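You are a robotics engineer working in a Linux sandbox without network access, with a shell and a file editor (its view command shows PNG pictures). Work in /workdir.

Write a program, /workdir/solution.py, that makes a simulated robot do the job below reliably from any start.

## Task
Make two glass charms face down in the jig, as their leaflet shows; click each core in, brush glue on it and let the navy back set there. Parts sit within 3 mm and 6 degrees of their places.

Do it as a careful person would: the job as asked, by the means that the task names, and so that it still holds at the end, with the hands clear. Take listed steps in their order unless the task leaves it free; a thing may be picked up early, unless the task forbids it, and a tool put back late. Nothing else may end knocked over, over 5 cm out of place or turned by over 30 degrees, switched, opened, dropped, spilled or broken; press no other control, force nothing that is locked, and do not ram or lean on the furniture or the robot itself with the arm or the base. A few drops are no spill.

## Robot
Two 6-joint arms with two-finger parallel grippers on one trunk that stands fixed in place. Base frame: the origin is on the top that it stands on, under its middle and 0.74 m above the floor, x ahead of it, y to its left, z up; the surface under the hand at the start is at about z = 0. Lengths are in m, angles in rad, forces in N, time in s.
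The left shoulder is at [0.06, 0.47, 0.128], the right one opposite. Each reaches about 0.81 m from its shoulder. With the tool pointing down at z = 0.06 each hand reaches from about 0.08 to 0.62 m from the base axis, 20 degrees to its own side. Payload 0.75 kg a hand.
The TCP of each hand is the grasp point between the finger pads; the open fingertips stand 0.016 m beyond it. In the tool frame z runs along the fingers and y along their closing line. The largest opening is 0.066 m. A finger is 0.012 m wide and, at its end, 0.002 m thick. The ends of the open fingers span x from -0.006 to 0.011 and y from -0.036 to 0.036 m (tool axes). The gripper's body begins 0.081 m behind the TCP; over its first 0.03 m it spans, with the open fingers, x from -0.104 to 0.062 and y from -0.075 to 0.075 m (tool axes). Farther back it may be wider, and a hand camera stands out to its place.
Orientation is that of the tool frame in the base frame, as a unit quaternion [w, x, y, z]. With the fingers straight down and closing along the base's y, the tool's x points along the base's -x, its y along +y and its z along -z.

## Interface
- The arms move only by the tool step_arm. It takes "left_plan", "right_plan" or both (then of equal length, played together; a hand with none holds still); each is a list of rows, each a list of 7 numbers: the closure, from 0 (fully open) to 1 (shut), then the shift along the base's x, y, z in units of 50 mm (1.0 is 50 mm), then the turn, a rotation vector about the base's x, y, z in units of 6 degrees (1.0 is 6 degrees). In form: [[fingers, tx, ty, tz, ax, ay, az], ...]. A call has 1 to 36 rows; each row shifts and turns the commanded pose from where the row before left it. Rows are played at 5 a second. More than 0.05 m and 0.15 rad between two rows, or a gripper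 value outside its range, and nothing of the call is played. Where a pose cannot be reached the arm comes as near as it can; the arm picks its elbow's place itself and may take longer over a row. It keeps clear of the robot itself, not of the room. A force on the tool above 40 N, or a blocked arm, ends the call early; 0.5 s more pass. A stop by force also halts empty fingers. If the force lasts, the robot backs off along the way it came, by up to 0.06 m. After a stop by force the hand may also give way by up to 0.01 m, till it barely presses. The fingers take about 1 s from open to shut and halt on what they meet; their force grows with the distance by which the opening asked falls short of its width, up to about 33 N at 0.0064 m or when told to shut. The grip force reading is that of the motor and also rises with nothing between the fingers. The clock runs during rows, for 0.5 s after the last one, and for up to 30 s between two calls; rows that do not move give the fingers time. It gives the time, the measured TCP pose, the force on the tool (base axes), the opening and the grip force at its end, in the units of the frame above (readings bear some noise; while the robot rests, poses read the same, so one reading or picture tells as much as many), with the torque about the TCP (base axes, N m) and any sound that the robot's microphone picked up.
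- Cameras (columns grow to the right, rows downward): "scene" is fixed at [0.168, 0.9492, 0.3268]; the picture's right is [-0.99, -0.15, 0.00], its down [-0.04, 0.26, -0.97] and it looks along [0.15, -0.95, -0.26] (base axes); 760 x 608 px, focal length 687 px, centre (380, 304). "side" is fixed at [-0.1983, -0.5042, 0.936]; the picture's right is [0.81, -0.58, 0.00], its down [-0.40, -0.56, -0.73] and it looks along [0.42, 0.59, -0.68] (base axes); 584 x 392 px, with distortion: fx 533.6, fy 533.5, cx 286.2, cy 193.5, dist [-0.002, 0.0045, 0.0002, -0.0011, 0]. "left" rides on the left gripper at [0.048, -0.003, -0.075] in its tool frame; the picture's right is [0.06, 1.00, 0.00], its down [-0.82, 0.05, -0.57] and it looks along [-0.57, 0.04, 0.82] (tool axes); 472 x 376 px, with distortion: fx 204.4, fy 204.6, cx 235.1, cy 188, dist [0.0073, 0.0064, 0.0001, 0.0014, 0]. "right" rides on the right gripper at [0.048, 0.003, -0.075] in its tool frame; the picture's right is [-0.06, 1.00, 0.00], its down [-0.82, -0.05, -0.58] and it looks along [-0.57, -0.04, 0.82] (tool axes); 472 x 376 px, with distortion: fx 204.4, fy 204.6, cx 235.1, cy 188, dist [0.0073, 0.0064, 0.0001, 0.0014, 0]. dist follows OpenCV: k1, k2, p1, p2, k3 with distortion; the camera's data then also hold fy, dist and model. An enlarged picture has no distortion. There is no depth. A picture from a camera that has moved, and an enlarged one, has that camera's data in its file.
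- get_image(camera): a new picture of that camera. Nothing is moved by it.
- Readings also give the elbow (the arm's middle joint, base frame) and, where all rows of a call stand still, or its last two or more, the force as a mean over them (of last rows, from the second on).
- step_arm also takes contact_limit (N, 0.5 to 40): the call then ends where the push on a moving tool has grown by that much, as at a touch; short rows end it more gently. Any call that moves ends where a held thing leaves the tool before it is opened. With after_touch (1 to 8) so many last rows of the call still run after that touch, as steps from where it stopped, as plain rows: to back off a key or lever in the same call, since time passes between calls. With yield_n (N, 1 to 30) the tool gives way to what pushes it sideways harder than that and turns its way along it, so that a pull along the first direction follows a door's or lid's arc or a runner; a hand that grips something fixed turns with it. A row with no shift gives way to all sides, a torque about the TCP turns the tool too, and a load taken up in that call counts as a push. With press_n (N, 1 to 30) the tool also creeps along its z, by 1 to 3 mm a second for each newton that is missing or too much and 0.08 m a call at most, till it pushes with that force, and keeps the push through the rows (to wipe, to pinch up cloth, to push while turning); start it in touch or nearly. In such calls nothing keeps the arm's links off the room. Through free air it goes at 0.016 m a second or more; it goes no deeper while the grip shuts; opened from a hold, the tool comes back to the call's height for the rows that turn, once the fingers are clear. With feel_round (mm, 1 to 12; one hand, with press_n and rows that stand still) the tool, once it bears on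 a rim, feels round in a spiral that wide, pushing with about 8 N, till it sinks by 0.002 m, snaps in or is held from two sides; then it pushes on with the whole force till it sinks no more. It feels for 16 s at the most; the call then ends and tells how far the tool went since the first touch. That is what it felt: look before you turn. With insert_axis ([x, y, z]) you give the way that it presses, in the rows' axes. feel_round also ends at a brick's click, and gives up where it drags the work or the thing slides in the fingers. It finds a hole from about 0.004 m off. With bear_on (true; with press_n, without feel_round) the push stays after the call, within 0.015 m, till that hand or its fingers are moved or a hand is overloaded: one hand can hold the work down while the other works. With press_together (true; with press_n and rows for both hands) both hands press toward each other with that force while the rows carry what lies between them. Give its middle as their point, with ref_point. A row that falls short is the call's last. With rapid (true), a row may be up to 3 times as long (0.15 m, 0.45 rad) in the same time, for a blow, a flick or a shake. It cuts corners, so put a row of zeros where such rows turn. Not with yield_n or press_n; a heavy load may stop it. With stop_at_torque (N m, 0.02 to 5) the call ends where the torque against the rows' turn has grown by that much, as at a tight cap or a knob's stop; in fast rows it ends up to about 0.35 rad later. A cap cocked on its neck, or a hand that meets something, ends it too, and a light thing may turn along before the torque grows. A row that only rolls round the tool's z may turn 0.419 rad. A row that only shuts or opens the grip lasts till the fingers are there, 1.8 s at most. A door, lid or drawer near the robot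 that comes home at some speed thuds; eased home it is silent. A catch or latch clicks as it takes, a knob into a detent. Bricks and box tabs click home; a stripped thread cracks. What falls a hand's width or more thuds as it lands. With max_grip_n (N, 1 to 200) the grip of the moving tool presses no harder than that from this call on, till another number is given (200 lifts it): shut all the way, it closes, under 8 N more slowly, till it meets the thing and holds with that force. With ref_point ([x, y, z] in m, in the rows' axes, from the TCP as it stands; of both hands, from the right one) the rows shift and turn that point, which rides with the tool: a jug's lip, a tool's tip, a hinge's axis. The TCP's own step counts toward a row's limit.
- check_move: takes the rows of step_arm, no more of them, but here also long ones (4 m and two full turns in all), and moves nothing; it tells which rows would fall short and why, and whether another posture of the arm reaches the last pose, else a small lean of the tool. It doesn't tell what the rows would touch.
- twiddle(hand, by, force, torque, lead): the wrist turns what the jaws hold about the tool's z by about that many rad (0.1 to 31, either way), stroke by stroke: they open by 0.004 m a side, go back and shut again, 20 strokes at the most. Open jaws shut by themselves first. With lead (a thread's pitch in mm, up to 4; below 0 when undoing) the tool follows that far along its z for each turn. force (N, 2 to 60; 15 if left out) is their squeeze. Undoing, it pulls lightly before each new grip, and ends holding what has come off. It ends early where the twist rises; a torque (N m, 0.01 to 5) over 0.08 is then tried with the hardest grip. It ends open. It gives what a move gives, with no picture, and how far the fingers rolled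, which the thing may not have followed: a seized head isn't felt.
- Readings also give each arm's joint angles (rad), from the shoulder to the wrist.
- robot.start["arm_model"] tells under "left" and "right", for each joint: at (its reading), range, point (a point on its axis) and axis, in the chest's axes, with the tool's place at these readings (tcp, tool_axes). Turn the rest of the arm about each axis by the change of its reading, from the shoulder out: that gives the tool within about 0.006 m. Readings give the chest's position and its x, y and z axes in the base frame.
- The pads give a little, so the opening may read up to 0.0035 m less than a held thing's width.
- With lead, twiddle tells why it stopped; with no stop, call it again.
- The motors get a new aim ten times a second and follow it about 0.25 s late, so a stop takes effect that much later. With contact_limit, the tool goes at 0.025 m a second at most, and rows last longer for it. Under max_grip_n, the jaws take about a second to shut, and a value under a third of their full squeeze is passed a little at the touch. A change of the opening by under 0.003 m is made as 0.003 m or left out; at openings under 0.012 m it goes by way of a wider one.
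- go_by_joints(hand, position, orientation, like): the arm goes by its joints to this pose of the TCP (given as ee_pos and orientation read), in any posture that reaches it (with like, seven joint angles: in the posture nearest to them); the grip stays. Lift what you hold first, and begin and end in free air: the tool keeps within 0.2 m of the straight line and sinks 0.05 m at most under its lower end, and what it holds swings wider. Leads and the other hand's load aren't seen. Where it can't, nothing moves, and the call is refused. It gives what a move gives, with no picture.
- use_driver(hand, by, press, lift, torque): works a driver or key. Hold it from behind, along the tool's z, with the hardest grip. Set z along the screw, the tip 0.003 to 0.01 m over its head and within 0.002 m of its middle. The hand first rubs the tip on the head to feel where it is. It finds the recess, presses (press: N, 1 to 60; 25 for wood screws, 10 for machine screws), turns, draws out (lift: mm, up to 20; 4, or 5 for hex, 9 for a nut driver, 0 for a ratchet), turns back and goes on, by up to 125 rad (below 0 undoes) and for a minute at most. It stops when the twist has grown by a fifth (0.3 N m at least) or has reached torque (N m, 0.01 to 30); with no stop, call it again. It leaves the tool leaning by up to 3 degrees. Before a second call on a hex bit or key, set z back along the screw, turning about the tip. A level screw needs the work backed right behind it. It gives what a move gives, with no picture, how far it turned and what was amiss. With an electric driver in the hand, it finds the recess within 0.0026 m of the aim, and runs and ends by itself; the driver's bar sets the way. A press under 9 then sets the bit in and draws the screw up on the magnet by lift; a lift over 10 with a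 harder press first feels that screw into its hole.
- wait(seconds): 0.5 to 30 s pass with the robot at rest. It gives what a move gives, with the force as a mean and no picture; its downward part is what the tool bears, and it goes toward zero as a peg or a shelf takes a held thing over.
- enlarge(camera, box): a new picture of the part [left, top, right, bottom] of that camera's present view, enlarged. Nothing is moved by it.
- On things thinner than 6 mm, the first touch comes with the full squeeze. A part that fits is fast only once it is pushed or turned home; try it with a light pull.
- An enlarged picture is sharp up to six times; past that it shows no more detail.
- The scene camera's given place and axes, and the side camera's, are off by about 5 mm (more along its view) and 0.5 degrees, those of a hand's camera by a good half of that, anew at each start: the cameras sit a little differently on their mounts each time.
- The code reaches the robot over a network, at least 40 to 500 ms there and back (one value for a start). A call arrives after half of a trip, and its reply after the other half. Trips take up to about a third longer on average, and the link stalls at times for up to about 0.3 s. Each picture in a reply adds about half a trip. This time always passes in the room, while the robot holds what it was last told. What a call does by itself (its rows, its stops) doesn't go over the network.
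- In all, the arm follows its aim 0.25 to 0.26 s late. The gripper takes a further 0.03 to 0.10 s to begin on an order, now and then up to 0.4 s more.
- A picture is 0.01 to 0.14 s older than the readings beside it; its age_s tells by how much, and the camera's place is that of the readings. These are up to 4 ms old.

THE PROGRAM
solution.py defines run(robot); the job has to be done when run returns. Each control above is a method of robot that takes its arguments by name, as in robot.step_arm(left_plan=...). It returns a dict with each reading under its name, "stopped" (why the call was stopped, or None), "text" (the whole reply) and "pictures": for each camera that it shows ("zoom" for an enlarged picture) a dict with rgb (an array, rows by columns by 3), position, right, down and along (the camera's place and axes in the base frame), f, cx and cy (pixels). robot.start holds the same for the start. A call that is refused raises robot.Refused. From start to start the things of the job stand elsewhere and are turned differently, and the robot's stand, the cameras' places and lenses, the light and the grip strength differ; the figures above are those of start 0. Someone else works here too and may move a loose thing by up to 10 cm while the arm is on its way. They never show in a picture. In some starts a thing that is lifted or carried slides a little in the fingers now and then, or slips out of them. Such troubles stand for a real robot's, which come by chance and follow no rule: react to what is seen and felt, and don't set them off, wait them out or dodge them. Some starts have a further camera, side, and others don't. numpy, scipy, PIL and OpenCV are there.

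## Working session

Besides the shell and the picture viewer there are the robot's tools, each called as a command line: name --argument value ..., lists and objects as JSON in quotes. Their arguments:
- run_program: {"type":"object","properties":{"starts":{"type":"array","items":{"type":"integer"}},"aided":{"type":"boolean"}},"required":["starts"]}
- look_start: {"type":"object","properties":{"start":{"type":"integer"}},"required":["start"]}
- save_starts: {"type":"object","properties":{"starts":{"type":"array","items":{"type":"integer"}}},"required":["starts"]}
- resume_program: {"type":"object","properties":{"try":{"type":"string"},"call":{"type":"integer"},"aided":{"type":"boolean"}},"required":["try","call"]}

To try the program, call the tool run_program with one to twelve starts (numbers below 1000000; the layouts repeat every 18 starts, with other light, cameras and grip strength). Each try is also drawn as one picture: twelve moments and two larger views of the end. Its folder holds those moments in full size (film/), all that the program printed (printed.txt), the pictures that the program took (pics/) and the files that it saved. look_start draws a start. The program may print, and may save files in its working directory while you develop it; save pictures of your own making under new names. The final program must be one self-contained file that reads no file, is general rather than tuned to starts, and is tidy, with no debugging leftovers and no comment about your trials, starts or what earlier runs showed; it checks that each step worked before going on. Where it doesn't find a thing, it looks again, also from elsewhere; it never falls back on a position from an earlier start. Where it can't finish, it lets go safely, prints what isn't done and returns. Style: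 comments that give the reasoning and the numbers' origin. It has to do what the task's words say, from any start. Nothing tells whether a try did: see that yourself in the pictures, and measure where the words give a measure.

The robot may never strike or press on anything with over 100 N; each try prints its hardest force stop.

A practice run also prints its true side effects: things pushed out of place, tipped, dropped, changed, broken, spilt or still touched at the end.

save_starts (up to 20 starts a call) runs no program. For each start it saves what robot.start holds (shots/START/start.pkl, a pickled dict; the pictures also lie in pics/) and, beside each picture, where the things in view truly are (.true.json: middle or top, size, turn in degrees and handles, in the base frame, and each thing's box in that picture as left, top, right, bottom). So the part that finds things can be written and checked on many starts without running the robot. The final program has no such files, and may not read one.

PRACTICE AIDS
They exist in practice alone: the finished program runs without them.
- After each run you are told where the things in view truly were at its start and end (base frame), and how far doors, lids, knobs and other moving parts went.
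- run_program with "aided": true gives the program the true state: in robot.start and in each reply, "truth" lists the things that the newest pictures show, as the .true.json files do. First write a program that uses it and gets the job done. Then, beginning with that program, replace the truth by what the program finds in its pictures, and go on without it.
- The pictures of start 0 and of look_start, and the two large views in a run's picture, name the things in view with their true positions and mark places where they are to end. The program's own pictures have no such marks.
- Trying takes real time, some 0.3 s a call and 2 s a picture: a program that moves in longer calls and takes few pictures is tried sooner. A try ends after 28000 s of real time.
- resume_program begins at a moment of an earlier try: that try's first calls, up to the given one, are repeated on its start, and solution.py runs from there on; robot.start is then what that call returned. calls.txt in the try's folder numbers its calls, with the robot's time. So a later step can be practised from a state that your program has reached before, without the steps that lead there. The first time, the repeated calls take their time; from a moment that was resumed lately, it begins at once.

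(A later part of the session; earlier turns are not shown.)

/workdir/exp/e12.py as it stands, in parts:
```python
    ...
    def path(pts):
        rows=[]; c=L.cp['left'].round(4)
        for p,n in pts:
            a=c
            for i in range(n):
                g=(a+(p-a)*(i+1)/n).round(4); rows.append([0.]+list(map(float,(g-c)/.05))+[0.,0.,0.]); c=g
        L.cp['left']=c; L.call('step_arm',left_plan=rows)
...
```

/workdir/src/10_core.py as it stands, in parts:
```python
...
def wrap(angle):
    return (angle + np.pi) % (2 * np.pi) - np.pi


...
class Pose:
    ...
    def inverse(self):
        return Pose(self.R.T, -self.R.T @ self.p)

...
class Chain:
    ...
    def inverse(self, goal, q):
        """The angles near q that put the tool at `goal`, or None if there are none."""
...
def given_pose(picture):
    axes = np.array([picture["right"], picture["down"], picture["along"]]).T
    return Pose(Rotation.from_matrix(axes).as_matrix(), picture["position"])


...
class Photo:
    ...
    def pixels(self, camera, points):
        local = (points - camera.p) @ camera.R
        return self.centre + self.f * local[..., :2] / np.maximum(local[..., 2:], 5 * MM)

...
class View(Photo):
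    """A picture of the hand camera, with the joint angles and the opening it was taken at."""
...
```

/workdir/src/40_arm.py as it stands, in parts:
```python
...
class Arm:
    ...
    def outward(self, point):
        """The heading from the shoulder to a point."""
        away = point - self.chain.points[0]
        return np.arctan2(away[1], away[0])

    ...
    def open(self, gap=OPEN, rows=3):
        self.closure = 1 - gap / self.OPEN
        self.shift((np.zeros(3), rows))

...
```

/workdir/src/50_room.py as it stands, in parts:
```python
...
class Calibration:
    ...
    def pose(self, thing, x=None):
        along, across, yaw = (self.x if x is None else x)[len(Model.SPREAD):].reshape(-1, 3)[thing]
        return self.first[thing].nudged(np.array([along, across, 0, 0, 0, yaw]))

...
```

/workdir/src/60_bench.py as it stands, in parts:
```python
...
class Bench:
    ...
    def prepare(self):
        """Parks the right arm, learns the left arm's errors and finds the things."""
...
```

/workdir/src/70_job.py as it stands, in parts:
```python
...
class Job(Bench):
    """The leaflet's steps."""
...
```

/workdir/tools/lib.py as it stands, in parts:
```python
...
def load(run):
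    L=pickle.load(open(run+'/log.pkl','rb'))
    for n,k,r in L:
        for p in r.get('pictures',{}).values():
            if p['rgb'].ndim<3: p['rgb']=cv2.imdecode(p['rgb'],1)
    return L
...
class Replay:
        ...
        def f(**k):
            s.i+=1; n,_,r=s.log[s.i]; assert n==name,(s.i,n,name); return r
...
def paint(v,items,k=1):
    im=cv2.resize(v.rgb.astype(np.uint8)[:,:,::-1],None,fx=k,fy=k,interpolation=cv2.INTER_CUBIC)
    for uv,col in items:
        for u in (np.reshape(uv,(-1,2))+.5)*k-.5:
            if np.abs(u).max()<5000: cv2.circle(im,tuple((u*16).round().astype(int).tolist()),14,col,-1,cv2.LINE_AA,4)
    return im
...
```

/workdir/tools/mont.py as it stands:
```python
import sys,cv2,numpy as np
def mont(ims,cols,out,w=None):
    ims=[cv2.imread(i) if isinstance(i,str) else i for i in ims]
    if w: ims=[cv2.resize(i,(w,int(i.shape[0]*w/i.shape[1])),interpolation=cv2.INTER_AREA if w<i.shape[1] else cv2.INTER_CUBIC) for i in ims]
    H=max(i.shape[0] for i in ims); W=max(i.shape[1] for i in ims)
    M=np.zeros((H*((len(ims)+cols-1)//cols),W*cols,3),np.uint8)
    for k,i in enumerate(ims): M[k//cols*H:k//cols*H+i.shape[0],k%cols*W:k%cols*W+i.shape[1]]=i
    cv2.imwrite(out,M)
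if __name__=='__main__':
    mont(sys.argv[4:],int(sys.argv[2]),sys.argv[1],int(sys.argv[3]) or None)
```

View /workdir/view/a.png

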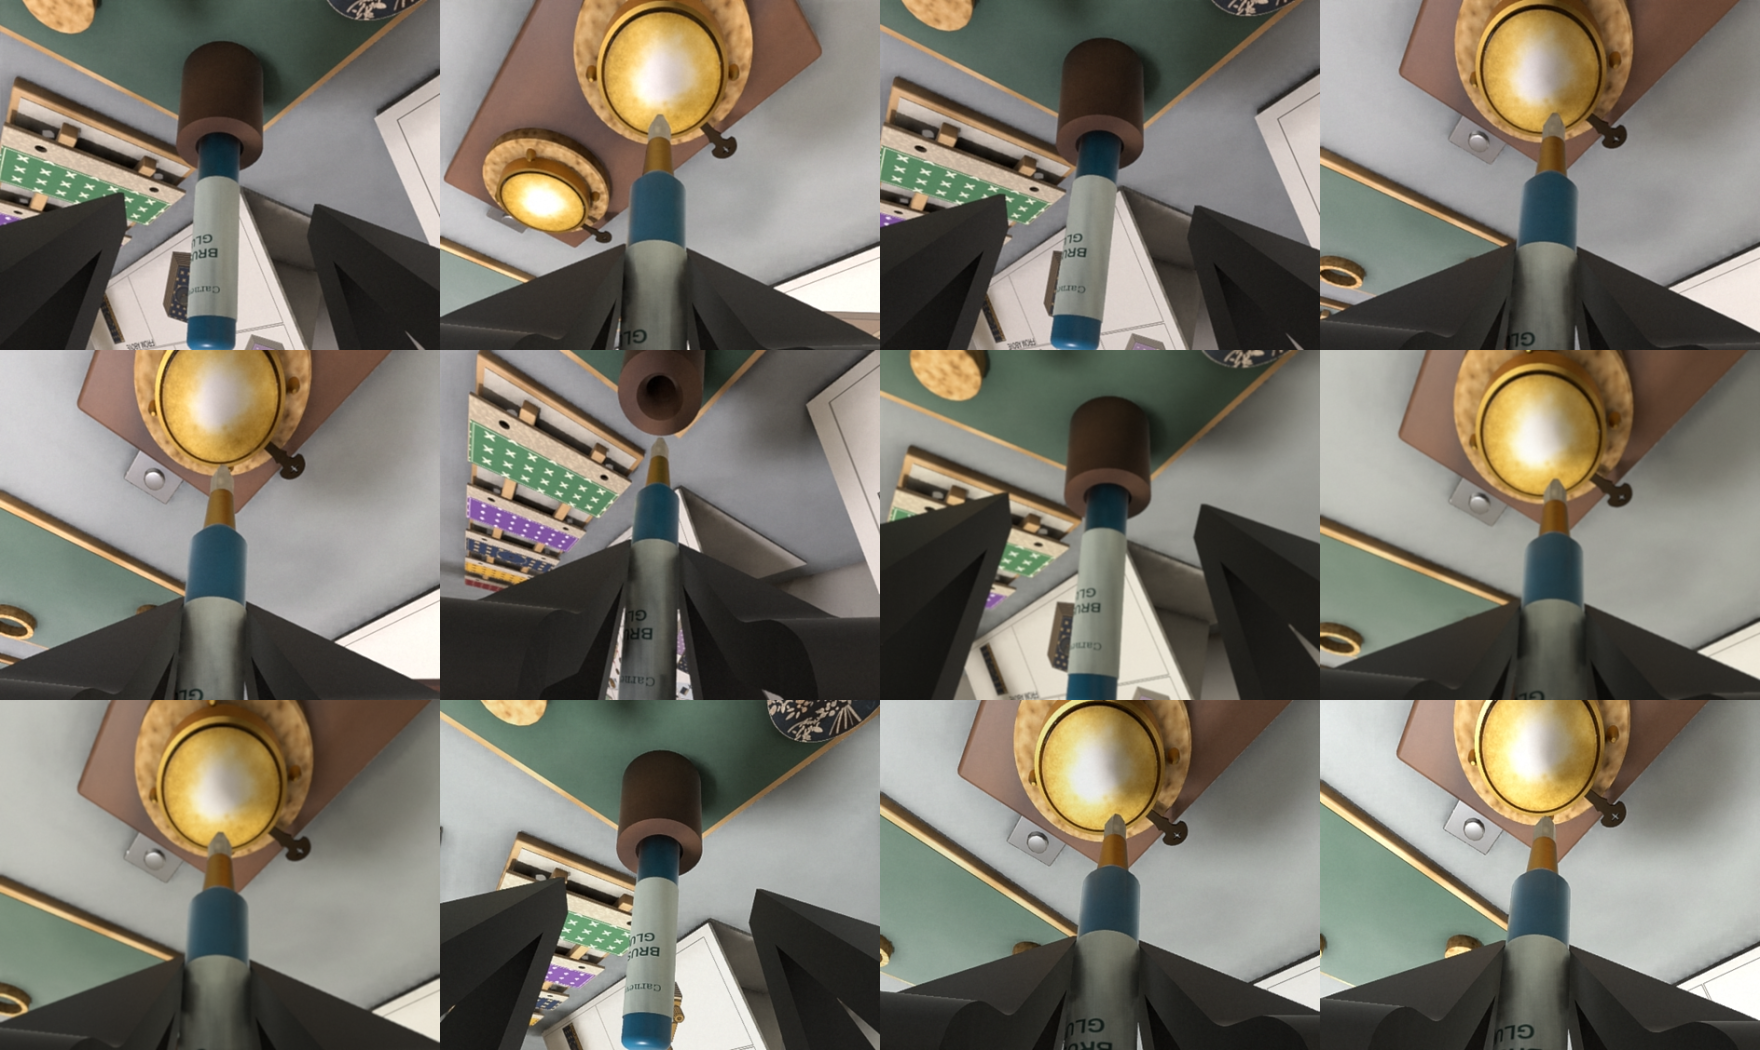

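```bash
cd /workdir && cat src/10_core.py
```

```text
from itertools import product

import cv2
import numpy as np
from scipy.ndimage import distance_transform_edt, gaussian_filter1d, maximum_filter1d, uniform_filter1d
from scipy.spatial.transform import Rotation

MM = 0.001
DEG = np.pi / 180
X, Y, Z = np.eye(3)


# ---------------------------------------------------------------- geometry

def unit(v):
    v = np.asarray(v, float)
    return v / np.linalg.norm(v, axis=-1, keepdims=True)


def wrap(angle):
    return (angle + np.pi) % (2 * np.pi) - np.pi


def turn(vector):
    """The rotation matrix of a rotation vector."""
    return cv2.Rodrigues(np.array(vector, float))[0]


def turn_between(first, second):
    """The rotation vector, in base axes, that takes one orientation to another."""
    return Rotation.from_matrix(second @ first.T).as_rotvec()


class Pose:
    """A frame: the orientation R and the origin p. `a @ b` chains frames or maps points."""

    def __init__(self, R=np.eye(3), p=(0, 0, 0)):
        self.R, self.p = R, np.array(p, float)

    def __matmul__(self, other):
        if isinstance(other, Pose):
            return Pose(self.R @ other.R, self.R @ other.p + self.p)
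        return np.asarray(other) @ self.R.T + self.p

    def inverse(self):
        return Pose(self.R.T, -self.R.T @ self.p)

    def shifted(self, by):
        return Pose(self.R, self.p + by)

    def nudged(self, x):
        """Shifted by x[:3] and turned about its own origin by x[3:], both in base axes."""
        return Pose(turn(x[3:]) @ self.R, self.p + x[:3])

    @property
    def yaw(self):
        return np.arctan2(self.R[1, 0], self.R[0, 0])

    @property
    def slant(self):
        return np.arccos(np.clip(self.R[2, 2], -1, 1))


def flat(x, y, z, yaw=0.0):
    return Pose(turn(Z * yaw), (x, y, z))


def pointing(yaw, lean):
    """The tool's orientation: fingers down, leaning by `lean` toward the heading `yaw`.

    The closing line stays level, and the hand camera is on the side opposite to `yaw`.
    """
    return turn(Z * yaw) @ turn(-Y * lean) @ np.diag([-1.0, 1, -1])


def least_squares(misfit, sigma, softness, start=None, rounds=5):
    """Gauss-Newton with a prior of width `sigma` about zero.

    Misfits beyond `softness` count less and less (Cauchy), as they are mostly wrong matches.
    """
    sigma = np.asarray(sigma, float)
    x = np.zeros(len(sigma)) if start is None else start / sigma
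    for _ in range(rounds):
        r = misfit(x * sigma)
        J = np.stack([misfit((x + 1e-3 * e) * sigma) - r for e in np.eye(len(x))], 1) / 1e-3
        step = np.zeros(len(x))
        for _ in range(3):
            w = 1 / (1 + ((r + J @ step) / softness) ** 2) / softness ** 2
            H = J.T @ (w[:, None] * J) + np.eye(len(x))
            step = -np.linalg.solve(H, J.T @ (w * r) + x)
        x = x + step
    return x * sigma


class Chain:
    """The six joints of an arm, from robot.start["arm_model"]."""

    def __init__(self, start, hand):
        model, chest = start["arm_model"][hand], np.array(start["chest position"])
        ranges = np.array(model["range"])
        self.used = ranges[:, 1] > ranges[:, 0]
        self.low, self.high = ranges[self.used].T
        self.at = np.array(model["at"])[self.used]
        self.points = np.array(model["point"])[self.used] + chest
        self.axes = unit(np.array(model["axis"])[self.used])
        self.tool = Pose(Rotation.from_matrix(np.array(model["tool_axes"]).T).as_matrix(),
                         model["tcp"] + chest)

    def links(self, q):
        """The tool's pose, and each joint's axis and point, at the angles q."""
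        frame, axes, points = Pose(), [], []
        for axis, point, angle in zip(self.axes, self.points, q - self.at):
            axes.append(frame.R @ axis)
            points.append(frame @ point)
            R = turn(axis * angle)
            frame = frame @ Pose(R, point - R @ point)
        return frame @ self.tool, np.array(axes), np.array(points)

    def forward(self, q):
        return self.links(q)[0]

    def inverse(self, goal, q):
        """The angles near q that put the tool at `goal`, or None if there are none."""
        q = np.array(q, float)
        for _ in range(40):
            tool, axes, points = self.links(q)
            error = np.r_[goal.p - tool.p, turn_between(tool.R, goal.R)]
            if np.abs(error).max() < 1e-6:
                return q
            J = np.vstack([np.cross(axes, tool.p - points).T, axes.T])
            step = np.linalg.solve(J.T @ J + 1e-6 * np.eye(6), J.T @ error)
            q += step / max(1, np.abs(step).max() / 0.3)
        return None

    def refined(self, tool, q):
        """Read angles are rounded more coarsely than the read pose; this makes them agree."""
        finer = self.inverse(tool, q)
        return q if finer is None else finer


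class Model:
    """Where the hand and its camera truly are when the motors read certain angles.

    The readings are wrong by a constant angle at each joint, the arm's foot isn't quite level
    and the camera sits a little off its mount. `errors` holds the camera's shift and turn (6),
    the angles of joints 2 to 6 and the foot's tilt (2). An error of joint 1 would turn
    everything alike, so it doesn't matter.
    """
    # The robot's description gives about 3 mm and 0.3 degrees for the camera, and up to
    # 6 degrees for the hand; most of that arises in the three light wrist joints.
    SPREAD = np.r_[[3 * MM] * 3, [0.4 * DEG] * 3, [0.4 * DEG] * 2, [3 * DEG] * 3, [0.5 * DEG] * 2]

    def __init__(self, start):
        self.chain = Chain(start, "left")
        self.given_mount = self.chain.tool.inverse() @ given_pose(start["pictures"]["left"])
        self.set(np.zeros(len(self.SPREAD)))

    def set(self, errors):
        pivot, tilt = self.chain.points[0], turn([*errors[11:13], 0])
        self.mount = self.given_mount.nudged(errors[:6])
        self.offsets = np.r_[0, errors[6:11]]
        self.foot = Pose(tilt, pivot - tilt @ pivot)

    def hand(self, q):
        return self.foot @ self.chain.forward(q + self.offsets)

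    def camera(self, q):
        return self.hand(q) @ self.mount


def given_pose(picture):
    axes = np.array([picture["right"], picture["down"], picture["along"]]).T
    return Pose(Rotation.from_matrix(axes).as_matrix(), picture["position"])


# ---------------------------------------------------------------- pictures

def box_around(whole, camera, point, width):
    """The part of a camera's whole picture that shows so wide a stretch around a point."""
    size, local = np.array(np.shape(whole["rgb"])[1::-1], float), camera.inverse() @ point
    box = size * np.clip(whole["f"] * width / local[2] / size[1], 1 / 6, 1)
    middle = [whole["cx"], whole["cy"]] + whole["f"] * local[:2] / local[2]
    corner = np.clip(middle - box / 2, 0, size - box)
    return np.r_[corner, corner + box].tolist()


class Photo:
    """One picture, less its lens's distortion and some of its grain."""

    def __init__(self, picture):
        self.f = picture["f"]
        # The given centre counts from the picture's corner, arrays from the first pixel's middle.
        self.centre = np.array([picture["cx"], picture["cy"]]) - 0.5
        rgb = np.asarray(picture["rgb"])
        if "dist" in picture:
            lens = np.array([[self.f, 0, self.centre[0]], [0, self.f, self.centre[1]], [0, 0, 1]])
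            given = lens.copy()
            given[1, 1] = picture["fy"]
            rgb = cv2.undistort(rgb, given, np.array(picture["dist"], float), None, lens)
        self.rgb = cv2.GaussianBlur(rgb.astype(np.float32), (0, 0), 0.9)
        self.size = np.array(rgb.shape[1::-1])

    def pixels(self, camera, points):
        local = (points - camera.p) @ camera.R
        return self.centre + self.f * local[..., :2] / np.maximum(local[..., 2:], 5 * MM)

    def sample(self, uv):
        uv = uv.astype(np.float32)
        return cv2.remap(self.rgb, uv[..., 0], uv[..., 1], cv2.INTER_CUBIC,
                         borderMode=cv2.BORDER_REPLICATE).clip(0, 255)

    def inside(self, uv, margin=8):
        return ((uv > margin) & (uv < self.size - 1 - margin)).all(-1)


class SceneView(Photo):
    """A picture of the fixed camera, whose place is reckoned in the frame of what it looks at."""

    def __init__(self, picture, frame):
        super().__init__(picture)
        self.camera, self.free = frame.inverse() @ given_pose(picture), self.inside


class View(Photo):
    """A picture of the hand camera, with the joint angles and the opening it was taken at."""

    def __init__(self, picture, model, q, gap):
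        super().__init__(picture)
        self.model, self.gap = model, gap
        self.q = model.chain.refined(given_pose(picture) @ model.given_mount.inverse(), q)

    @property
    def camera(self):
        return self.model.camera(self.q)

    def free(self, uv, margin=1.5 * MM):
        """Which of these pixels lie in the picture and are not behind a finger."""
        free = self.inside(uv)
        for side in (-1, 1):
            corners = self.pixels(self.model.mount, finger_corners(side, self.gap))
            # The finger fills the angle that its three outline edges enclose.
            middle, hidden = (corners[0] + corners[3]) / 2, True
            for a, b in zip(corners[:-1], corners[1:]):
                across = unit([b[1] - a[1], a[0] - b[0]])
                across *= np.sign((middle - a) @ across)
                hidden = hidden & ((uv - a) @ across > -margin * self.f / 0.1)
            free &= ~hidden
        return free


class Outline:
    """Points on the edges of a thing, in its own frame.

    Each has the edge's direction, a direction across it, and the change of log colour
    expected when crossing that way (zero for any change). Such ratios don't depend on
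    exposure or colour cast.
    """

    def __init__(self, points, along, across, change):
        self.columns = [np.broadcast_to(np.array(c, float), np.shape(points))
                        for c in (points, along, across, change)]
        self.points, self.along, self.across, self.change = self.columns

    def __add__(self, other):
        return Outline(*map(np.concatenate, zip(self.columns, other.columns)))

    def __getitem__(self, chosen):
        return Outline(*(column[chosen] for column in self.columns))

    def __len__(self):
        return len(self.points)

    def placed(self, pose):
        return Outline(pose @ self.points, self.along @ pose.R.T, self.across @ pose.R.T, self.change)

    def facing(self, eye):
        """How much the wall under each point faces the eye, from -1 to 1."""
        return (unit(eye - self.points) * self.across).sum(1)


def spokes(count):
    angles = np.arange(count) * 2 * np.pi / count
    return np.stack([np.cos(angles), np.sin(angles), 0 * angles], 1)


def circle(radius, z, change, count=72):
    out = spokes(count)
    return Outline(radius * out + z * Z, np.cross(Z, out), out, change)


def segment(a, b, across, change, count):
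    share = np.linspace(0.1, 0.9, count)[:, None]
    return Outline(a + share * (b - a), unit(b - a), across, change)


class Matches:
    """For each point of an outline, the edge that a picture shows within `reach` pixels."""
    FAINT = 0.045     # a relative change of colour that mere grain can make

    def __init__(self, view, camera, outline, reach, masked=True):
        uv = view.pixels(camera, outline.points)
        seen = view.free(uv) if masked else view.inside(uv)
        if seen.sum() < 6:
            raise Unseen()
        outline, uv = outline[seen], uv[seen]
        along = unit(view.pixels(camera, outline.points + 1e-4 * outline.along) - uv)
        normals = along[:, ::-1] * [1, -1]
        across = view.pixels(camera, outline.points + 1e-4 * outline.across) - uv
        normals *= np.where((normals * across).sum(1) < 0, -1, 1)[:, None]
        steps = np.arange(-reach - 1.5, reach + 1.6, 0.5)
        line = uv[:, None] + steps[:, None] * normals[:, None]
        # Averaging along the edge takes out the grain.
        colours = sum(view.sample(line + k * along[:, None]) for k in (-1.5, 0, 1.5)) / 3
        level = uniform_filter1d(colours, 17, axis=1, mode="nearest")[:, 2:-2] + 10
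        change = (colours[:, 4:] - colours[:, :-4]) / level
        length = np.linalg.norm(outline.change, axis=1)[:, None]
        score = np.where(length > 0, (change * outline.change[:, None]).sum(2) / (length + 1e-9),
                         0.6 * np.linalg.norm(change, axis=2))
        steps = steps[2:-2]
        peak = (score[:, 1:-1] >= score[:, :-2]) & (score[:, 1:-1] >= score[:, 2:])
        weighed = score[:, 1:-1] * peak * np.exp(-0.5 * (steps[1:-1] / reach) ** 2)
        k, rows = weighed.argmax(1) + 1, np.arange(len(uv))
        before, best, after = (score[rows, k + i] for i in (-1, 0, 1))
        self.found = weighed.max(1) > self.FAINT
        self.shift = self.found * (steps[k] + 0.25 * (before - after) / np.minimum(before - 2 * best + after, -1e-9))
        self.view, self.points, self.uv, self.normals = view, outline.points, uv, normals
        self.steps, self.profile = steps, score.clip(0)

    def moved(self, camera):
        """How many pixels the points move across their edges with another pose of the camera."""
        return ((self.view.pixels(camera, self.points) - self.uv) * self.normals).sum(1)

    def misfit(self, camera):
        return (self.moved(camera) - self.shift) * self.found

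    def votes(self, moved, blur, contrast):
        """For each row of point shifts, the sum of the edge strengths that they land on."""
        profile = maximum_filter1d(np.tanh(self.profile / contrast), 1 + 2 * int(blur), axis=1)
        profile = np.pad(gaussian_filter1d(profile, blur, axis=1), ((0, 0), (1, 1)))
        at = np.clip(np.round((moved - self.steps[0]) * 2).astype(int) + 1, 0, profile.shape[1] - 1)
        return profile[np.arange(len(profile)), at].sum(1)


class Unseen(Exception):
    """Too little of an outline lies in a picture."""


def spread(across, up, tilt, yaw=0.0):
    """How far off a guess may be: mm sideways and up, degrees of tilt and of turn."""
    return np.array([across * MM, across * MM, up * MM, tilt * DEG, tilt * DEG, yaw * DEG]) + 1e-6


class Fit:
    """The pose near `guess` at which a thing's outline lies on the edges in the views.

    `outline` gives the edges that are sharp from an eye's place. Many trial poses vote first,
    so that a pattern or a neighbour's edge can't lead astray; least squares then finish.
    `support` is the share of the outline that has an edge at the end. Edges of more than
    `contrast` count alike.
    """
    TRIALS = np.random.default_rng(0).normal(size=(2500, 6))

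    def __init__(self, views, outline, guess, doubt, axes=np.eye(3), contrast=0.2):
        self.cameras, self.pose, self.support, self.matches = [v.camera for v in views], guess, 0.0, []
        self.views, self.outline, self.contrast = views, outline, contrast
        basis = np.kron(np.eye(2), axes) * doubt
        self.posed = lambda x: guess.nudged(basis @ x)
        try:
            x = self.vote(self.vote(self.vote(np.zeros(6), 1), 0.35), 0.12)
            for reach in (4, 2.5):
                self.match(x, reach)
                x = least_squares(self.misfit, np.ones(6), reach / 4, x, 2)
        except Unseen:
            return
        self.pose = self.posed(x)
        self.on_edge = np.concatenate([m.found for m in self.matches]) & (np.abs(self.misfit(x)) < 1.2)
        self.support = self.on_edge.mean()

    def eyes(self, x):
        back = self.posed(x).inverse()
        return [back @ camera for camera in self.cameras]

    def match(self, x, reach):
        self.matches = [Matches(view, eye, self.outline(eye.p), reach) for view, eye in zip(self.views, self.eyes(x))]

    def misfit(self, x):
        return np.concatenate([m.misfit(eye) for m, eye in zip(self.matches, self.eyes(x))])

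    def vote(self, x, width):
        def slopes():
            ahead = [self.eyes(x + 0.01 * e) for e in np.eye(6)]
            return [np.stack([m.moved(eyes[i]) for eyes in ahead]) / 0.01 for i, m in enumerate(self.matches)]
        self.match(x, 1)
        scatter = width * max(np.linalg.norm(s, axis=0).max() for s in slopes())
        if scatter < 0.7:
            return x
        self.match(x, np.ceil(2.5 * scatter) + 1)
        trials = width * self.TRIALS
        votes = sum(m.votes(trials @ s, max(scatter / 4, 1), self.contrast) for m, s in zip(self.matches, slopes()))
        votes /= sum(len(m.points) for m in self.matches)
        return x + trials[np.argmax(votes - 0.008 * ((x + trials) ** 2).sum(1))]
```

```bash
cd /workdir && cat runs/102_start84/pics/458_zoom.json; echo; cat runs/102_start84/pics/447_zoom.json; echo; cat src/40_arm.py
```

```text
{"position": [0.2501, 0.1834, 0.1511], "right": [0.7983, 0.6004, -0.0481], "down": [0.3054, -0.3346, 0.8915], "along": [0.5192, -0.7263, -0.4504], "f": 367.1, "cx": 237.3, "cy": 334.9, "age_s": 0.041}
{"position": [0.3382, 0.0114, 0.1392], "right": [0.8242, 0.5639, -0.0518], "down": [0.2291, -0.2484, 0.9412], "along": [0.5179, -0.7876, -0.3339], "f": 388.4, "cx": 232.0, "cy": 291.2, "age_s": 0.024}


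# ---------------------------------------------------------------- the arm

class Trouble(Exception):
    """Something went otherwise than planned."""


class Dropped(Trouble):
    """The held thing has left the fingers."""


class Lost(Trouble):
    """A trouble that trying again won't mend."""


class Dried(Lost):
    """The glue has stood open for too long."""


class Missing(Trouble):
    """A thing isn't where it was last seen."""


def read_pose(reply, hand):
    return Pose(Rotation.from_quat(np.roll(reply[hand + "_orientation"], -1)).as_matrix(),
                reply[hand + "_ee_pos"])


class Arm:
    """The left arm. The poses that go in and out are true ones, not the motors' readings."""
    OPEN = 66 * MM
    NEAREST = 0.128      # to the arm's own foot that the robot lets the TCP come
    GRID = 0.1 * MM      # the commanded position is kept to this step, so rows are whole steps

    def __init__(self, robot):
        self.robot, self.model, self.closure = robot, Model(robot.start), 0.0
        self.chain, self.snaps = self.model.chain, 0
        # What each joint loses when it turns round (rad); a first figure that each lift corrects.
        self.slack = np.array([0, 27, 15, 0, 7, 0]) * 1e-3
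        self.take(robot.start)

    def take(self, reply):
        self.reply, self.gap = reply, reply["left_finger_gap"]
        self.snaps += "snap" in str(reply.get("heard"))
        self.q = self.chain.refined(read_pose(reply, "left"),
                                    np.array(reply["left_joint angles"])[self.chain.used])

    @property
    def hand(self):
        return self.model.hand(self.q)

    def outward(self, point):
        """The heading from the shoulder to a point."""
        away = point - self.chain.points[0]
        return np.arctan2(away[1], away[0])

    def angles(self, goal, elbow=0.55):
        """The readings that belong to a pose with the elbow up, or None if it is out of reach.

        A nearly straight elbow or wrist can't set the hand finely and makes the force reading wild.
        """
        if np.linalg.norm((goal.p - self.chain.points[0])[:2]) < self.NEAREST:
            return None
        heading = self.outward(goal.p)
        roll = np.arctan2(-goal.R[0, 1], goal.R[1, 1]) - heading
        q = self.chain.inverse(self.model.foot.inverse() @ goal, [-heading, 0.2, 1.5, 0, 1.4, wrap(roll)])
        if q is None:
            return None
        q = wrap(q - self.model.offsets)
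        in_range = (q > self.chain.low + 0.08).all() and (q < self.chain.high - 0.08).all()
        return q if in_range and q[2] > elbow and q[4] > 0.25 else None

    def play(self, poses, turning=True, **options):
        """Rows that lead from the first of these commanded poses through the others."""
        places = np.round(np.array([pose.p - poses[0].p for pose in poses]) / self.GRID) * self.GRID
        rows = [[self.closure, *(shift / (50 * MM)), *(turning * turn_between(a.R, b.R) / (6 * DEG))]
                for shift, a, b in zip(np.diff(places, axis=0), poses, poses[1:])]
        for first in range(0, len(rows), 36):
            try:
                self.take(self.robot.step_arm(left_plan=np.array(rows[first:first + 36]).tolist(), **options))
            except self.robot.Refused as refusal:
                raise Trouble(f"a move was refused: {refusal}")
            if "left the tool" in (self.reply["stopped"] or ""):
                raise Dropped("the held thing has left the fingers")
            if "meet the robot's body" in self.reply["text"]:
                raise Trouble("the arm would meet the robot's body")
            if self.reply["stopped"]:
                return False
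        return True

    def shift(self, *legs, **options):
        """Moves without turning; each leg is a shift and the number of rows for it."""
        steps = [np.zeros(3)] + [np.asarray(by) / rows for by, rows in legs for _ in range(rows)]
        return self.play([Pose(p=p) for p in np.cumsum(steps, 0)], False, **options)

    def follow(self, way):
        """Goes through these joint angles, in rows of some 35 mm and 0.125 rad at most."""
        poses = [self.chain.forward(way[0])]
        for a, b in zip(way, way[1:]):
            fine = [self.chain.forward(q) for q in np.linspace(a, b, 9)]
            rows = 8 * max(max(np.linalg.norm(v.p - u.p) / 0.035, np.linalg.norm(turn_between(u.R, v.R)) / 0.125)
                           for u, v in zip(fine, fine[1:]))
            poses += [self.chain.forward(q) for q in np.linspace(a, b, int(rows) + 2)[1:]]
        if not self.play(poses):
            raise Trouble("the arm was stopped on its way: " + str(self.reply["stopped"]))
        if np.linalg.norm(self.chain.forward(self.q).p - poses[-1].p) > 0.05:
            raise Trouble("the arm fell short")

    def open(self, gap=OPEN, rows=3):
        self.closure = 1 - gap / self.OPEN
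        self.shift((np.zeros(3), rows))

    def shut(self, force):
        self.closure = 1.0
        self.shift((np.zeros(3), 1), max_grip_n=force)

    def look(self, point=None, width=None):
        """A picture: the whole of it, or so wide a stretch around a point."""
        if point is None:
            reply = self.robot.get_image(camera="left")
        else:
            box = box_around(self.robot.start["pictures"]["left"], self.model.camera(self.q), point, width)
            reply = self.robot.enlarge(camera="left", box=box)
        return View(next(iter(reply["pictures"].values())), self.model, self.q, self.gap)

    def come_down(self, by):
        """Shifts by this much, ending in a slow, slanted descent.

        The joints stick anywhere within some millimetres of their command. Coming from the
        same side each time, with every joint still moving, they stop within about 0.4 mm.
        """
        sideways = unit(np.cross(Z, self.hand.p - self.chain.points[0]))
        run_up = 20 * MM * Z + 7 * MM * sideways
        last = 3 * MM * unit(run_up)
        if not self.shift((by + run_up, 2), (last - run_up, 3), (-last, 12), (np.zeros(3), 3)):
            raise Trouble("the hand met something: " + str(self.reply["stopped"]))

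    def settle(self, point, place, within):
        """Brings a point of the hand down to a place, as often as it takes; returns the last miss."""
        # The first descent can end 5 mm low, so it stops well above.
        self.come_down(place + 7 * MM * Z - self.hand @ point)
        free = self.reply["left_contact_force"][2]
        for attempt in range(15):
            # Later misses are mostly scatter, so they are only partly made up for.
            self.come_down((place - self.hand @ point) * (1 if attempt < 2 else 0.6))
            miss = place - self.hand @ point
            if np.linalg.norm(miss / within) < min(1.1 + 0.1 * attempt, 1.6):
                return miss
            # In free air this reading scatters by 2 N.
            if miss[2] < -1.5 * MM and self.reply["left_contact_force"][2] > free + 7:
                raise Trouble("the hand rests on something")
        raise Trouble("the hand doesn't come to rest at its place")

    def depart(self, by):
        """Goes straight by this much after a descent.

        Left alone, the wrist would start before the stickier shoulder and elbow and drag the
        fingertips 5 mm off the line. So each joint that turns round first takes up its slack,
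        the shoulder with a little to spare: by itself it lifts nearly straight.
        Returns what each joint has lost.
        """
        start, q = self.chain.forward(self.q), self.q
        way = [q]
        for share in np.linspace(0, 1, 2 + int(np.linalg.norm(by) / (6 * MM)))[1:]:
            step = self.chain.inverse(start.shifted(share * by), way[-1])
            if step is None:
                break
            way.append(step)
        sense = np.sign(way[-1] - q)
        falling = np.sign(self.chain.inverse(start.shifted(-MM * Z), q) - q)
        slack = sense * (sense != falling) * (self.slack + [0, 0.004, 0, 0, 0, 0])
        way = [q, q + slack / 2] + [step + slack for step in way]
        if not self.play([self.chain.forward(step) for step in way]):
            raise Trouble("the hand was held back: " + str(self.reply["stopped"]))
        return (way[-1] - self.q) * sense

    def rise(self, by):
        self.slack += 0.3 * (np.clip(self.depart(by * Z), self.slack / 2, self.slack * 1.5) - self.slack)
```

```bash
cd /workdir && cat src/30_find.py; cat exp/all.py
```

```text
# ---------------------------------------------------------------- finding things

# Tones (see `tones`) against the grey table's.
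GREY, BROWN, CORK, GREEN = (0, 0, 0), (-0.5, 0.25, 0.15), (0, 0.25, 0.4), (-0.4, -0.2, 0.15)
WHITE, WOOD, BEECH, BRASS = (0.6, 0, 0), (0.1, 0.15, 0.3), (0.1, 0.25, 0.45), (-0.4, 0.2, 0.5)
DISC_TONES = {GLASS: (-0.35, 0, 0.15), PICTURE: WHITE, CORE: (0.45, 0.07, 0.27), BACK: (-0.15, 0, -0.03)}
# And those of the top layer in a bezel, against the nest's cork.
TONES_IN_BEZEL = {GLASS: (-0.25, -0.18, -0.4), PICTURE: (0.7, -0.24, -0.41), CORE: (0.6, -0.18, -0.21),
                  BACK: (-0.2, -0.24, -0.49)}


def tones(rgb):
    """Log brightness, redness and yellowness: light and colour cast only add to these."""
    r, g, b = np.moveaxis(np.log(np.asarray(rgb, np.float32) + 8), -1, 0)
    return np.stack([(r + g + b) / 3, r - g, g - b], -1)


class Map:
    """What the views show of the level plane at height z, seen from straight above."""

    def __init__(self, views, z, low, high, step):
        self.low, self.step = np.array(low[:2], float), step
        xs, ys = (np.arange(a, b, step) for a, b in zip(low[:2], high[:2]))
        self.points = np.stack(np.meshgrid(xs, ys, [z], indexing="ij"), -1)[:, :, 0]
        total, weights = 0, 0
        for view in views:
            camera = view.camera
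            uv, ray = view.pixels(camera, self.points), camera.p - self.points
            free = view.free(uv) & (ray @ camera.R[:, 2] < 0)
            if not free.any():
                continue
            seen = tones(view.sample(uv))
            # Near and steep views show the plane best.
            weight = free * (ray[..., 2] ** 3 / (ray ** 2).sum(-1) ** 2) ** 4
            seen[..., 0] -= np.median(seen[free][:, 0])   # each picture has its own exposure
            total, weights = total + seen * weight[..., None], weights + weight
        weights = weights + np.zeros(self.points.shape[:2])
        self.seen = weights > 0
        self.tones = (total / np.maximum(weights, 1e-30)[..., None] + np.zeros(3)).astype(np.float32)
        if self.seen.any():
            self.tones[~self.seen] = np.median(self.tones[self.seen], 0)

    def match(self, drawing, radius, yaws, where=True):
        """The pose at which a drawing fits best, and their correlation there."""
        half = int(radius / self.step) + 1
        line = np.arange(-half, half + 1) * self.step
        grid = np.stack(np.meshgrid(line, line, [0], indexing="ij"), -1)[:, :, 0]
        # Shadows change the brightness, so the colours count more.
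        weights = np.float32([0.4, 1, 1])
        image = cv2.copyMakeBorder(self.tones * weights, *[half] * 4, cv2.BORDER_REPLICATE)
        best = (None, -np.inf)
        for yaw in yaws:
            local = grid @ turn(Z * yaw) / MM
            drawn = np.full(grid.shape, np.nan, np.float32)
            for area, tone in drawing(local[..., 0], local[..., 1]):
                drawn[area] = tone
            mask = np.isfinite(drawn[..., 0]).astype(np.float32)
            drawn = np.nan_to_num(drawn - np.nanmean(drawn, (0, 1))) * weights
            sums = cv2.filter2D(np.dstack([image, (image ** 2).sum(-1)]), -1, mask)
            # A small floor under the variance keeps blank stretches from matching by chance.
            variance = sums[..., 3] - (sums[..., :3] ** 2).sum(-1) / mask.sum() + 0.002 * mask.sum()
            product = sum(cv2.filter2D(image[..., c], -1, drawn[..., c]) for c in range(3))
            score = (product / np.sqrt(variance * (drawn ** 2).sum()))[half:-half, half:-half]
            score = np.where(where & self.seen, score, -1)
            at = np.unravel_index(score.argmax(), score.shape)
            if score[at] > best[1]:
                best = (flat(*self.points[at][:2], 0, yaw), score[at])
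        return best

    def rings(self, radius):
        """For each place, the share of a disc's outline around it along which an edge runs."""
        slopes = np.gradient(self.tones * np.float32([0.6, 1, 1]), self.step / MM, axis=(0, 1))
        # Squared as complex numbers, slopes that rise and fall across the same line are alike.
        edges = ((slopes[0] + 1j * slopes[1]) ** 2).sum(-1)
        edges *= cv2.erode(self.seen.astype(np.uint8), np.ones((3, 3))) / (np.abs(edges) + 0.03 ** 2)
        half = int((1.1 * radius + 2 * MM) / self.step)
        line = np.arange(-half, half + 1) * self.step
        best = 0
        # A disc that leans looks squashed or drawn out; that hides a little doubt, so it scores less.
        for squash, angle in [(1, 0), *product((0.78, 0.89, 1.08), np.arange(0, 180, 22.5) * DEG)]:
            around = (line[:, None] + 1j * line) * np.exp(-1j * angle)
            ring = np.exp(-0.5 * ((np.hypot(around.real / squash, around.imag) - radius) / (0.7 * MM)) ** 2)
            across = np.arctan2(around.imag, around.real / squash ** 2) + angle
            kernel = ring * np.exp(2j * across) / ring.sum()
            score = sum(cv2.filter2D(part(edges).astype(np.float32), -1, part(kernel).astype(np.float32),
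                                     borderType=cv2.BORDER_CONSTANT) for part in (np.real, np.imag))
            best = np.maximum(best, score - 0.3 * abs(1 - squash))
        return best


def jig_drawing(x, y):
    nest = np.hypot(x, np.abs(y) - NEST_Y / MM)
    return [((np.abs(x) < 50) & (np.abs(y) < 80), GREY), ((np.abs(x) < 40) & (np.abs(y) < 80), BROWN),
            ((nest > 16.5) & (nest < 30), CORK)]


def board_drawing(side, lying):
    """A board (side 1: the left one) with those of its discs that still lie on it."""
    def drawing(x, y):
        areas = [((np.abs(x) < 113) & (np.abs(y) < 76), GREY), ((np.abs(x) < 107.5) & (np.abs(y) < 70), WOOD),
                 ((np.abs(x) < 102) & (np.abs(y) < 64.5), GREEN),
                 (np.hypot(x - 74, y - side * 38) < 30, np.nan)]      # the sample, or the brush
        for disc, tone in DISC_TONES.items():
            place = disc.place(side) / MM
            away = np.hypot(x - place[0], y - place[1])
            areas += [(away < 24, np.nan)] + [(away < 17, tone)] * (disc in lying)
        return areas
    return drawing


def bezel_drawing(x, y):
    away = np.hypot(x, y)
    return [(away < 28, GREY), ((away > 17.25) & (away < 21.5), BRASS)]


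def leaflet_drawing(x, y):
    """The foot of the leaflet, which is 0.42 m wide and leans away."""
    return [((np.abs(x) < 16) & (np.abs(y) < 200), GREY), ((x > 0) & (x < 16) & (np.abs(y) < 200), WHITE)]


def table_edge_drawing(x, y):
    """The top and its border, to both sides of where a disc may lie."""
    beside = (np.abs(y) > 25) & (np.abs(y) < 55) & (x > 2)
    return [(beside & (x < 22), GREY), (beside & (x < TABLE_BORDER / MM), BEECH)]


def tones_at(view, points):
    """The tones at these points, and which of them the view shows."""
    uv = view.pixels(view.camera, points)
    return tones(view.sample(uv.reshape(-1, uv.shape[-2], 2))).reshape(points.shape), view.free(uv)


def likeliest_turn(pose, score, within):
    """The pose turned by the degree that scores best within so many either way, and that score."""
    score = np.where(np.abs((np.arange(360) + 180) % 360 - 180) <= within, score, -1)
    return pose @ Pose(turn(Z * score.argmax() * DEG)), score.max()


def find_tab(views, bezel, within):
    """The bezel's pose with x along its dark brown tab, and how clearly the tab stands out."""
    # Points down the middle of the stem and the head, and how far beside them the tab ends.
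    reach, half = np.array([[23.5, 26, 28.5, 31, 34, 35, 38], [4, 4.5, 5, 5, 7, 7.5, 6.5]]) * MM
    local = np.stack([np.stack([reach, k * half + j * MM, 0 * reach + TAB_TOP], 1)
                      for k, j in ((-1, 0), (0, -1), (0, 1), (1, 0))])
    points = np.stack([bezel @ Pose(turn(Z * a * DEG)) @ local for a in range(360)])
    total, count = 0, 0
    for view in views:
        seen, free = tones_at(view, points)
        # The table and the jig are lighter than the tab, and the mat is greener.
        pale, free = seen @ [1, -1.5, 0], free.all(1)
        # It differs from both sides; the edge of a shadow or a board differs from one only.
        contrast = np.minimum(pale[:, 0], pale[:, 3]) - pale[:, 1:3].mean(1)
        total, count = total + (contrast.clip(0, 0.6) * free).sum(1), count + free.sum(1)
    return likeliest_turn(bezel, gaussian_filter1d(total / np.maximum(count, 4), 2, mode="wrap"), within)


def read_print(view, disc, pose):
    """The light and dark of a back's flowers or a core's grain, on rings about its middle."""
    seen, free = tones_at(view, pose @ (np.arange(5, 17.1, 0.5)[:, None, None] * MM * spokes(360) + disc.height * Z))
    # Shadows and glare change slowly, along the rings as well as across them.
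    rings = seen[..., 0] - gaussian_filter1d(seen[..., 0], 12, mode="wrap")
    rings = gaussian_filter1d(rings * free, 1.5, mode="wrap")
    rings -= gaussian_filter1d(rings, 5, axis=0, mode="nearest")
    return rings / (np.linalg.norm(rings) + 1e-9)


def find_print(view, disc, pose, known, within):
    """The disc's pose turned so that its print matches a known one, and their correlation."""
    score = np.fft.irfft((np.fft.rfft(read_print(view, disc, pose)) * np.fft.rfft(known).conj()).sum(0))
    return likeliest_turn(pose, score, within)


def find_likeness(view, model, face):
    """How far a print is turned against the one that another view shows on a face, and their correlation.

    The first view's camera is reckoned in the frame of its print, which may be 40 mm off.
    """
    def detail(seen):
        return seen - cv2.GaussianBlur(seen, (0, 0), 4)     # a broad patch of colour would fit at any turn

    def drawing(x, y):
        middle = np.hypot(x, y) < 14
        return [(middle, detail(tones_at(model, face @ (np.stack([x, y, 0 * x], -1) * MM))[0])[middle])]

    plan = Map([view], 0, (-0.06, -0.06), (0.06, 0.06), 0.8 * MM)
    plan.tones = detail(plan.tones)
    found, correlation = plan.match(drawing, 0.016, np.arange(0, 360, 1.5) * DEG)
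    return found.yaw, correlation


def face_tones(fit, radii):
    """The tones on rings about a fitted disc's middle."""
    return tones_at(fit.views[0], fit.pose @ (np.array(radii)[:, None, None] * MM * spokes(90) + 2 * MM * Z))[0]


def is_printed(fit):
    """From one point of a ring to the next, a print changes by over 0.1 and plain card by under 0.04."""
    return np.abs(np.diff(face_tones(fit, [12, 14, 16])[..., 0])).mean() > 0.065


def has_hub(fit):
    """A core's inked face is white in the middle and golden around that; the other is brown all over."""
    middle, around = np.median(face_tones(fit, [3, 15])[..., 2], axis=1)
    return around - middle > 0.2


def fit_in_bezel(view, disc, bezel):
    """A disc's pose in or on a bezel, or None if it isn't there."""
    seat = Pose(p=disc.seat * Z)
    fit = Fit([view], disc.in_bezel(seat), bezel, spread(0.6 + (disc is BACK), 0, 0))
    note("fits", fit)  # dev
    pose, support, seated = fit.pose @ seat, fit.support, fit.support
    # Up to 6 mm off the middle it hangs with one edge on the rim; farther off it lies level across that.
    rise = max(BEZEL_HEIGHT + disc.dome / 3 - disc.seat, 0)
    rests = [(off, disc.seat + lift * rise, slope * rise / disc.radius, spread(doubt, 0.3, 0))
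             for off, lift, slope, doubt in ((1.8, 0.5, 0.5, 0.4), (4, 0.8, 0.8, 1), (7.5, 1, 0, 1.3), (14, 1, 0, 2.5))]
    if disc is GLASS:
        # Its dome lies in the bezel's hole like a ball in a socket, so it can stay at any slant.
        rests += [(slant / 10, 5 * MM, slant * DEG, spread(0.6, 0.3, 2, 8)) for slant in range(14, 57, 7)]
    for off, height, slant, doubt in rests:
        for high in spokes(12 if support < 0.9 or off < 2 else 0):
            hung = Pose(turn(np.cross(high, Z) * slant), height * Z + off * MM * high)
            fit = Fit([view], disc.in_bezel(hung), bezel, doubt)
            on_rim = (bezel.inverse() @ fit.pose @ hung).p @ high > BEZEL_MOUTH - disc.radius
            if on_rim and fit.support > max(support, seated + 0.05):
                pose, support = fit.pose @ hung, fit.support
    print("   in bezel", round(seated, 2), round(support, 2))  # dev
    # The discs and the bezel's rings are all of a size, so it takes the colour to tell one from what is under it.
    # Beads of glue can show through the middle of a back.
    radii = np.array({GLASS: [18.65], BACK: [15, 16, 17]}.get(disc, [6, 9, 12]))
    face, cork = (np.median(seen[free], 0) for seen, free in (
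        tones_at(view, pose @ (radii[:, None, None] * MM * spokes(60) + disc.height * Z)),
        tones_at(view, bezel @ (np.array([25, 27])[:, None, None] * MM * spokes(60)))))
    if disc is GLASS:
        # Its pale ring is bluer than the cork by 0.35; bare brass is yellower by 0.25.
        there = face[2] < cork[2] - 0.1
    else:
        own, under = (np.linalg.norm((face - cork - TONES_IN_BEZEL[d]) * [0.3, 1, 1])
                      for d in (disc, DISCS[DISCS.index(disc) - 1]))
        there = own < under
    return pose if there and support > 0.6 else None


def fit_resting(views, part, place):
    """The best fit of a part near a place, be it level or leaning on something."""
    # The table, a board, the jig's base, and its nests or a pedestal.
    levels = np.array([0, 8, 12, 19]) * MM
    guesses = [flat(*place[:2], level + part.dome * (level < 19 * MM)) for level in levels]
    guesses += [Pose(turn(axis * tilt), (*place[:2], level + part.radius * np.sin(tilt) + part.dome / 3))
                for tilt in (13 * DEG, 26 * DEG) for level in levels[:3] for axis in spokes(8)]
    best = None
    for guess in guesses:
        fit = Fit(views, part.outline, guess, spread(3, 1.5, 2.5))
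        if best is None or fit.support > best.support:
            best = fit
        if best.support > 0.88:
            break
    return Fit(views, part.outline, best.pose, spread(1, 1.5, 2))
def experiment(robot):
    J=Job(robot); J.carry_out(); print('! time',round(J.arm.reply['time']))
    for i,(n,k,r) in enumerate(robot.log):
        if r.get('stopped') and 'left the tool' not in r['stopped']: print('! stop',i,{a:b for a,b in k.items() if a!='left_plan'},r['stopped'][:80],r['left_contact_force'],r.get('heard'))
```

```bash
cd /workdir && sed -n 1,123p src/50_room.py | grep -n "class Calibration" ; grep -n "class Calibration" -A75 src/50_room.py src/30_find.py src/10_core.py | cut -d- -f3- | head -100; ls shots | head -30; cat runs/102_start84/pics/000_left.json
```

```text
86:class Calibration:
src/50_room.py:86:class Calibration:
    """Learns the arm's errors, and where the jig and the boards lie, from their edges in pictures."""

    def __init__(self, model):
        self.model, self.x = model, np.zeros(len(Model.SPREAD))
        self.first, self.edges, self.fingers = [], [], []

    def add_thing(self, guess):
        self.first.append(guess)
        self.x = np.r_[self.x, 0, 0, 0]
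        return len(self.first) - 1

    def pose(self, thing, x=None):
        along, across, yaw = (self.x if x is None else x)[len(Model.SPREAD):].reshape(-1, 3)[thing]
        return self.first[thing].nudged(np.array([along, across, 0, 0, 0, yaw]))

    def misfit(self, x):
        self.model.set(x)
        # The arm's own scatter blurs the things' edges, but not the fingers'.
        return np.concatenate([m.misfit(self.pose(thing, x).inverse() @ m.view.camera) / 3
                               for thing, m in self.edges] + [m.misfit(self.model.mount) for m in self.fingers])

    def adjust(self, softness, rounds=3):
        """Fits all edges so far; returns their median misfit."""
        sigma = np.r_[Model.SPREAD, [0.03, 0.03, 0.1] * len(self.first)]
        self.x = least_squares(self.misfit, sigma, softness, self.x, rounds)
        return np.median(np.abs(self.misfit(self.x)))

    def add_view(self, thing, view, outline, guess, doubt):
        fit = Fit([view], outline, guess, doubt)
        if fit.support > 0.6:
            self.edges.append((thing, fit.matches[0]))
        return fit.support > 0.6

    def add_fingers(self, view):
        for reach in (16, 8, 4, 2.5):
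            self.fingers = [Matches(view, self.model.mount, finger_outline(view.gap), reach, masked=False)]
            self.adjust(reach / 4, 2)
0
1
10
11
12
13
14
15
16
17
2
3
4
5
6
7
8
9
{"position": [0.3031, 0.4237, 0.3965], "right": [-0.061, 0.9981, 0.0022], "down": [0.8204, 0.0489, 0.5697], "along": [0.5685, 0.0366, -0.8219], "f": 204.4, "cx": 235.1, "cy": 188.0, "fy": 204.6, "dist": [0.0073, 0.0064, 0.0001, 0.0014, 0], "model": "radial", "age_s": 0.02}
```

```bash
cd /workdir && cat > tools/off.py <<'E'
# offline use of an unaided run's saved pictures: rebuilds the calibration and gives Views by picture number
from lib import *
import json
def note(*a): pass
def picture(run,f):
    p=json.load(open(f[:-4]+'.json')); p['rgb']=cv2.imread(f)[:,:,::-1].copy(); return p
def offline(run,arm_start=None):
    run='runs/'+run; s=int(run.split('start')[1])
    st=pickle.load(open(f'shots/{arm_start or s}/start.pkl','rb'))
    F=[f for f in sorted(glob.glob(run+'/pics/*.png')) if not os.path.basename(f).startswith('000')]
    class R: start=st; Refused=Exception
    J=Job(R); arm=J.arm; m=arm.model
    def view(f,gap=.066):
        p=picture(run,f); tool=given_pose(p)@m.given_mount.inverse(); h=arm.outward(tool.p)
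        q=m.chain.inverse(tool,[-h,.2,1.5,0,1.4,wrap(np.arctan2(-tool.R[0,1],tool.R[1,1])-h)])
        v=View(p,m,q,gap); v.raw=p['rgb']; return v
    it=iter(F); 
    def look(*a): v=view(next(it)); arm.q=v.q; return v
    arm.look=look; J.go=lambda g:None; arm.open=lambda *a,**k:None; R.step_arm=lambda **k:None
    J.prepare()
    N={int(os.path.basename(f)[:3]):f for f in F}
    def V(i,gap=.066): v=view(N[i],gap); arm.q=v.q; arm.gap=gap; return v
    return J,V,sorted(N)
def overlay(fit,k=1.5):
    m=fit.matches[-1]; uv=m.view.pixels(fit.pose.inverse()@fit.cameras[-1],m.points); ok=fit.on_edge[-len(uv):]
    return paint(m.view,[(uv[ok],(255,0,255)),(uv[~ok],(255,255,0))],k)
E
echo ok
```

```text
ok
```

save_starts --starts '[67,68,70,84,87,88]'

```text
shots/67: start.pkl, pics/000_scene.true.json, pics/000_right.true.json, pics/000_left.true.json, pics/000_side.true.json
shots/68: start.pkl, pics/000_scene.true.json, pics/000_right.true.json, pics/000_left.true.json, pics/000_side.true.json
shots/70: start.pkl, pics/000_scene.true.json, pics/000_right.true.json, pics/000_left.true.json, pics/000_side.true.json
shots/84: start.pkl, pics/000_scene.true.json, pics/000_right.true.json, pics/000_left.true.json, pics/000_side.true.json
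shots/87: start.pkl, pics/000_scene.true.json, pics/000_right.true.json, pics/000_left.true.json, pics/000_side.true.json
shots/88: start.pkl, pics/000_scene.true.json, pics/000_right.true.json, pics/000_left.true.json, pics/000_side.true.json
```

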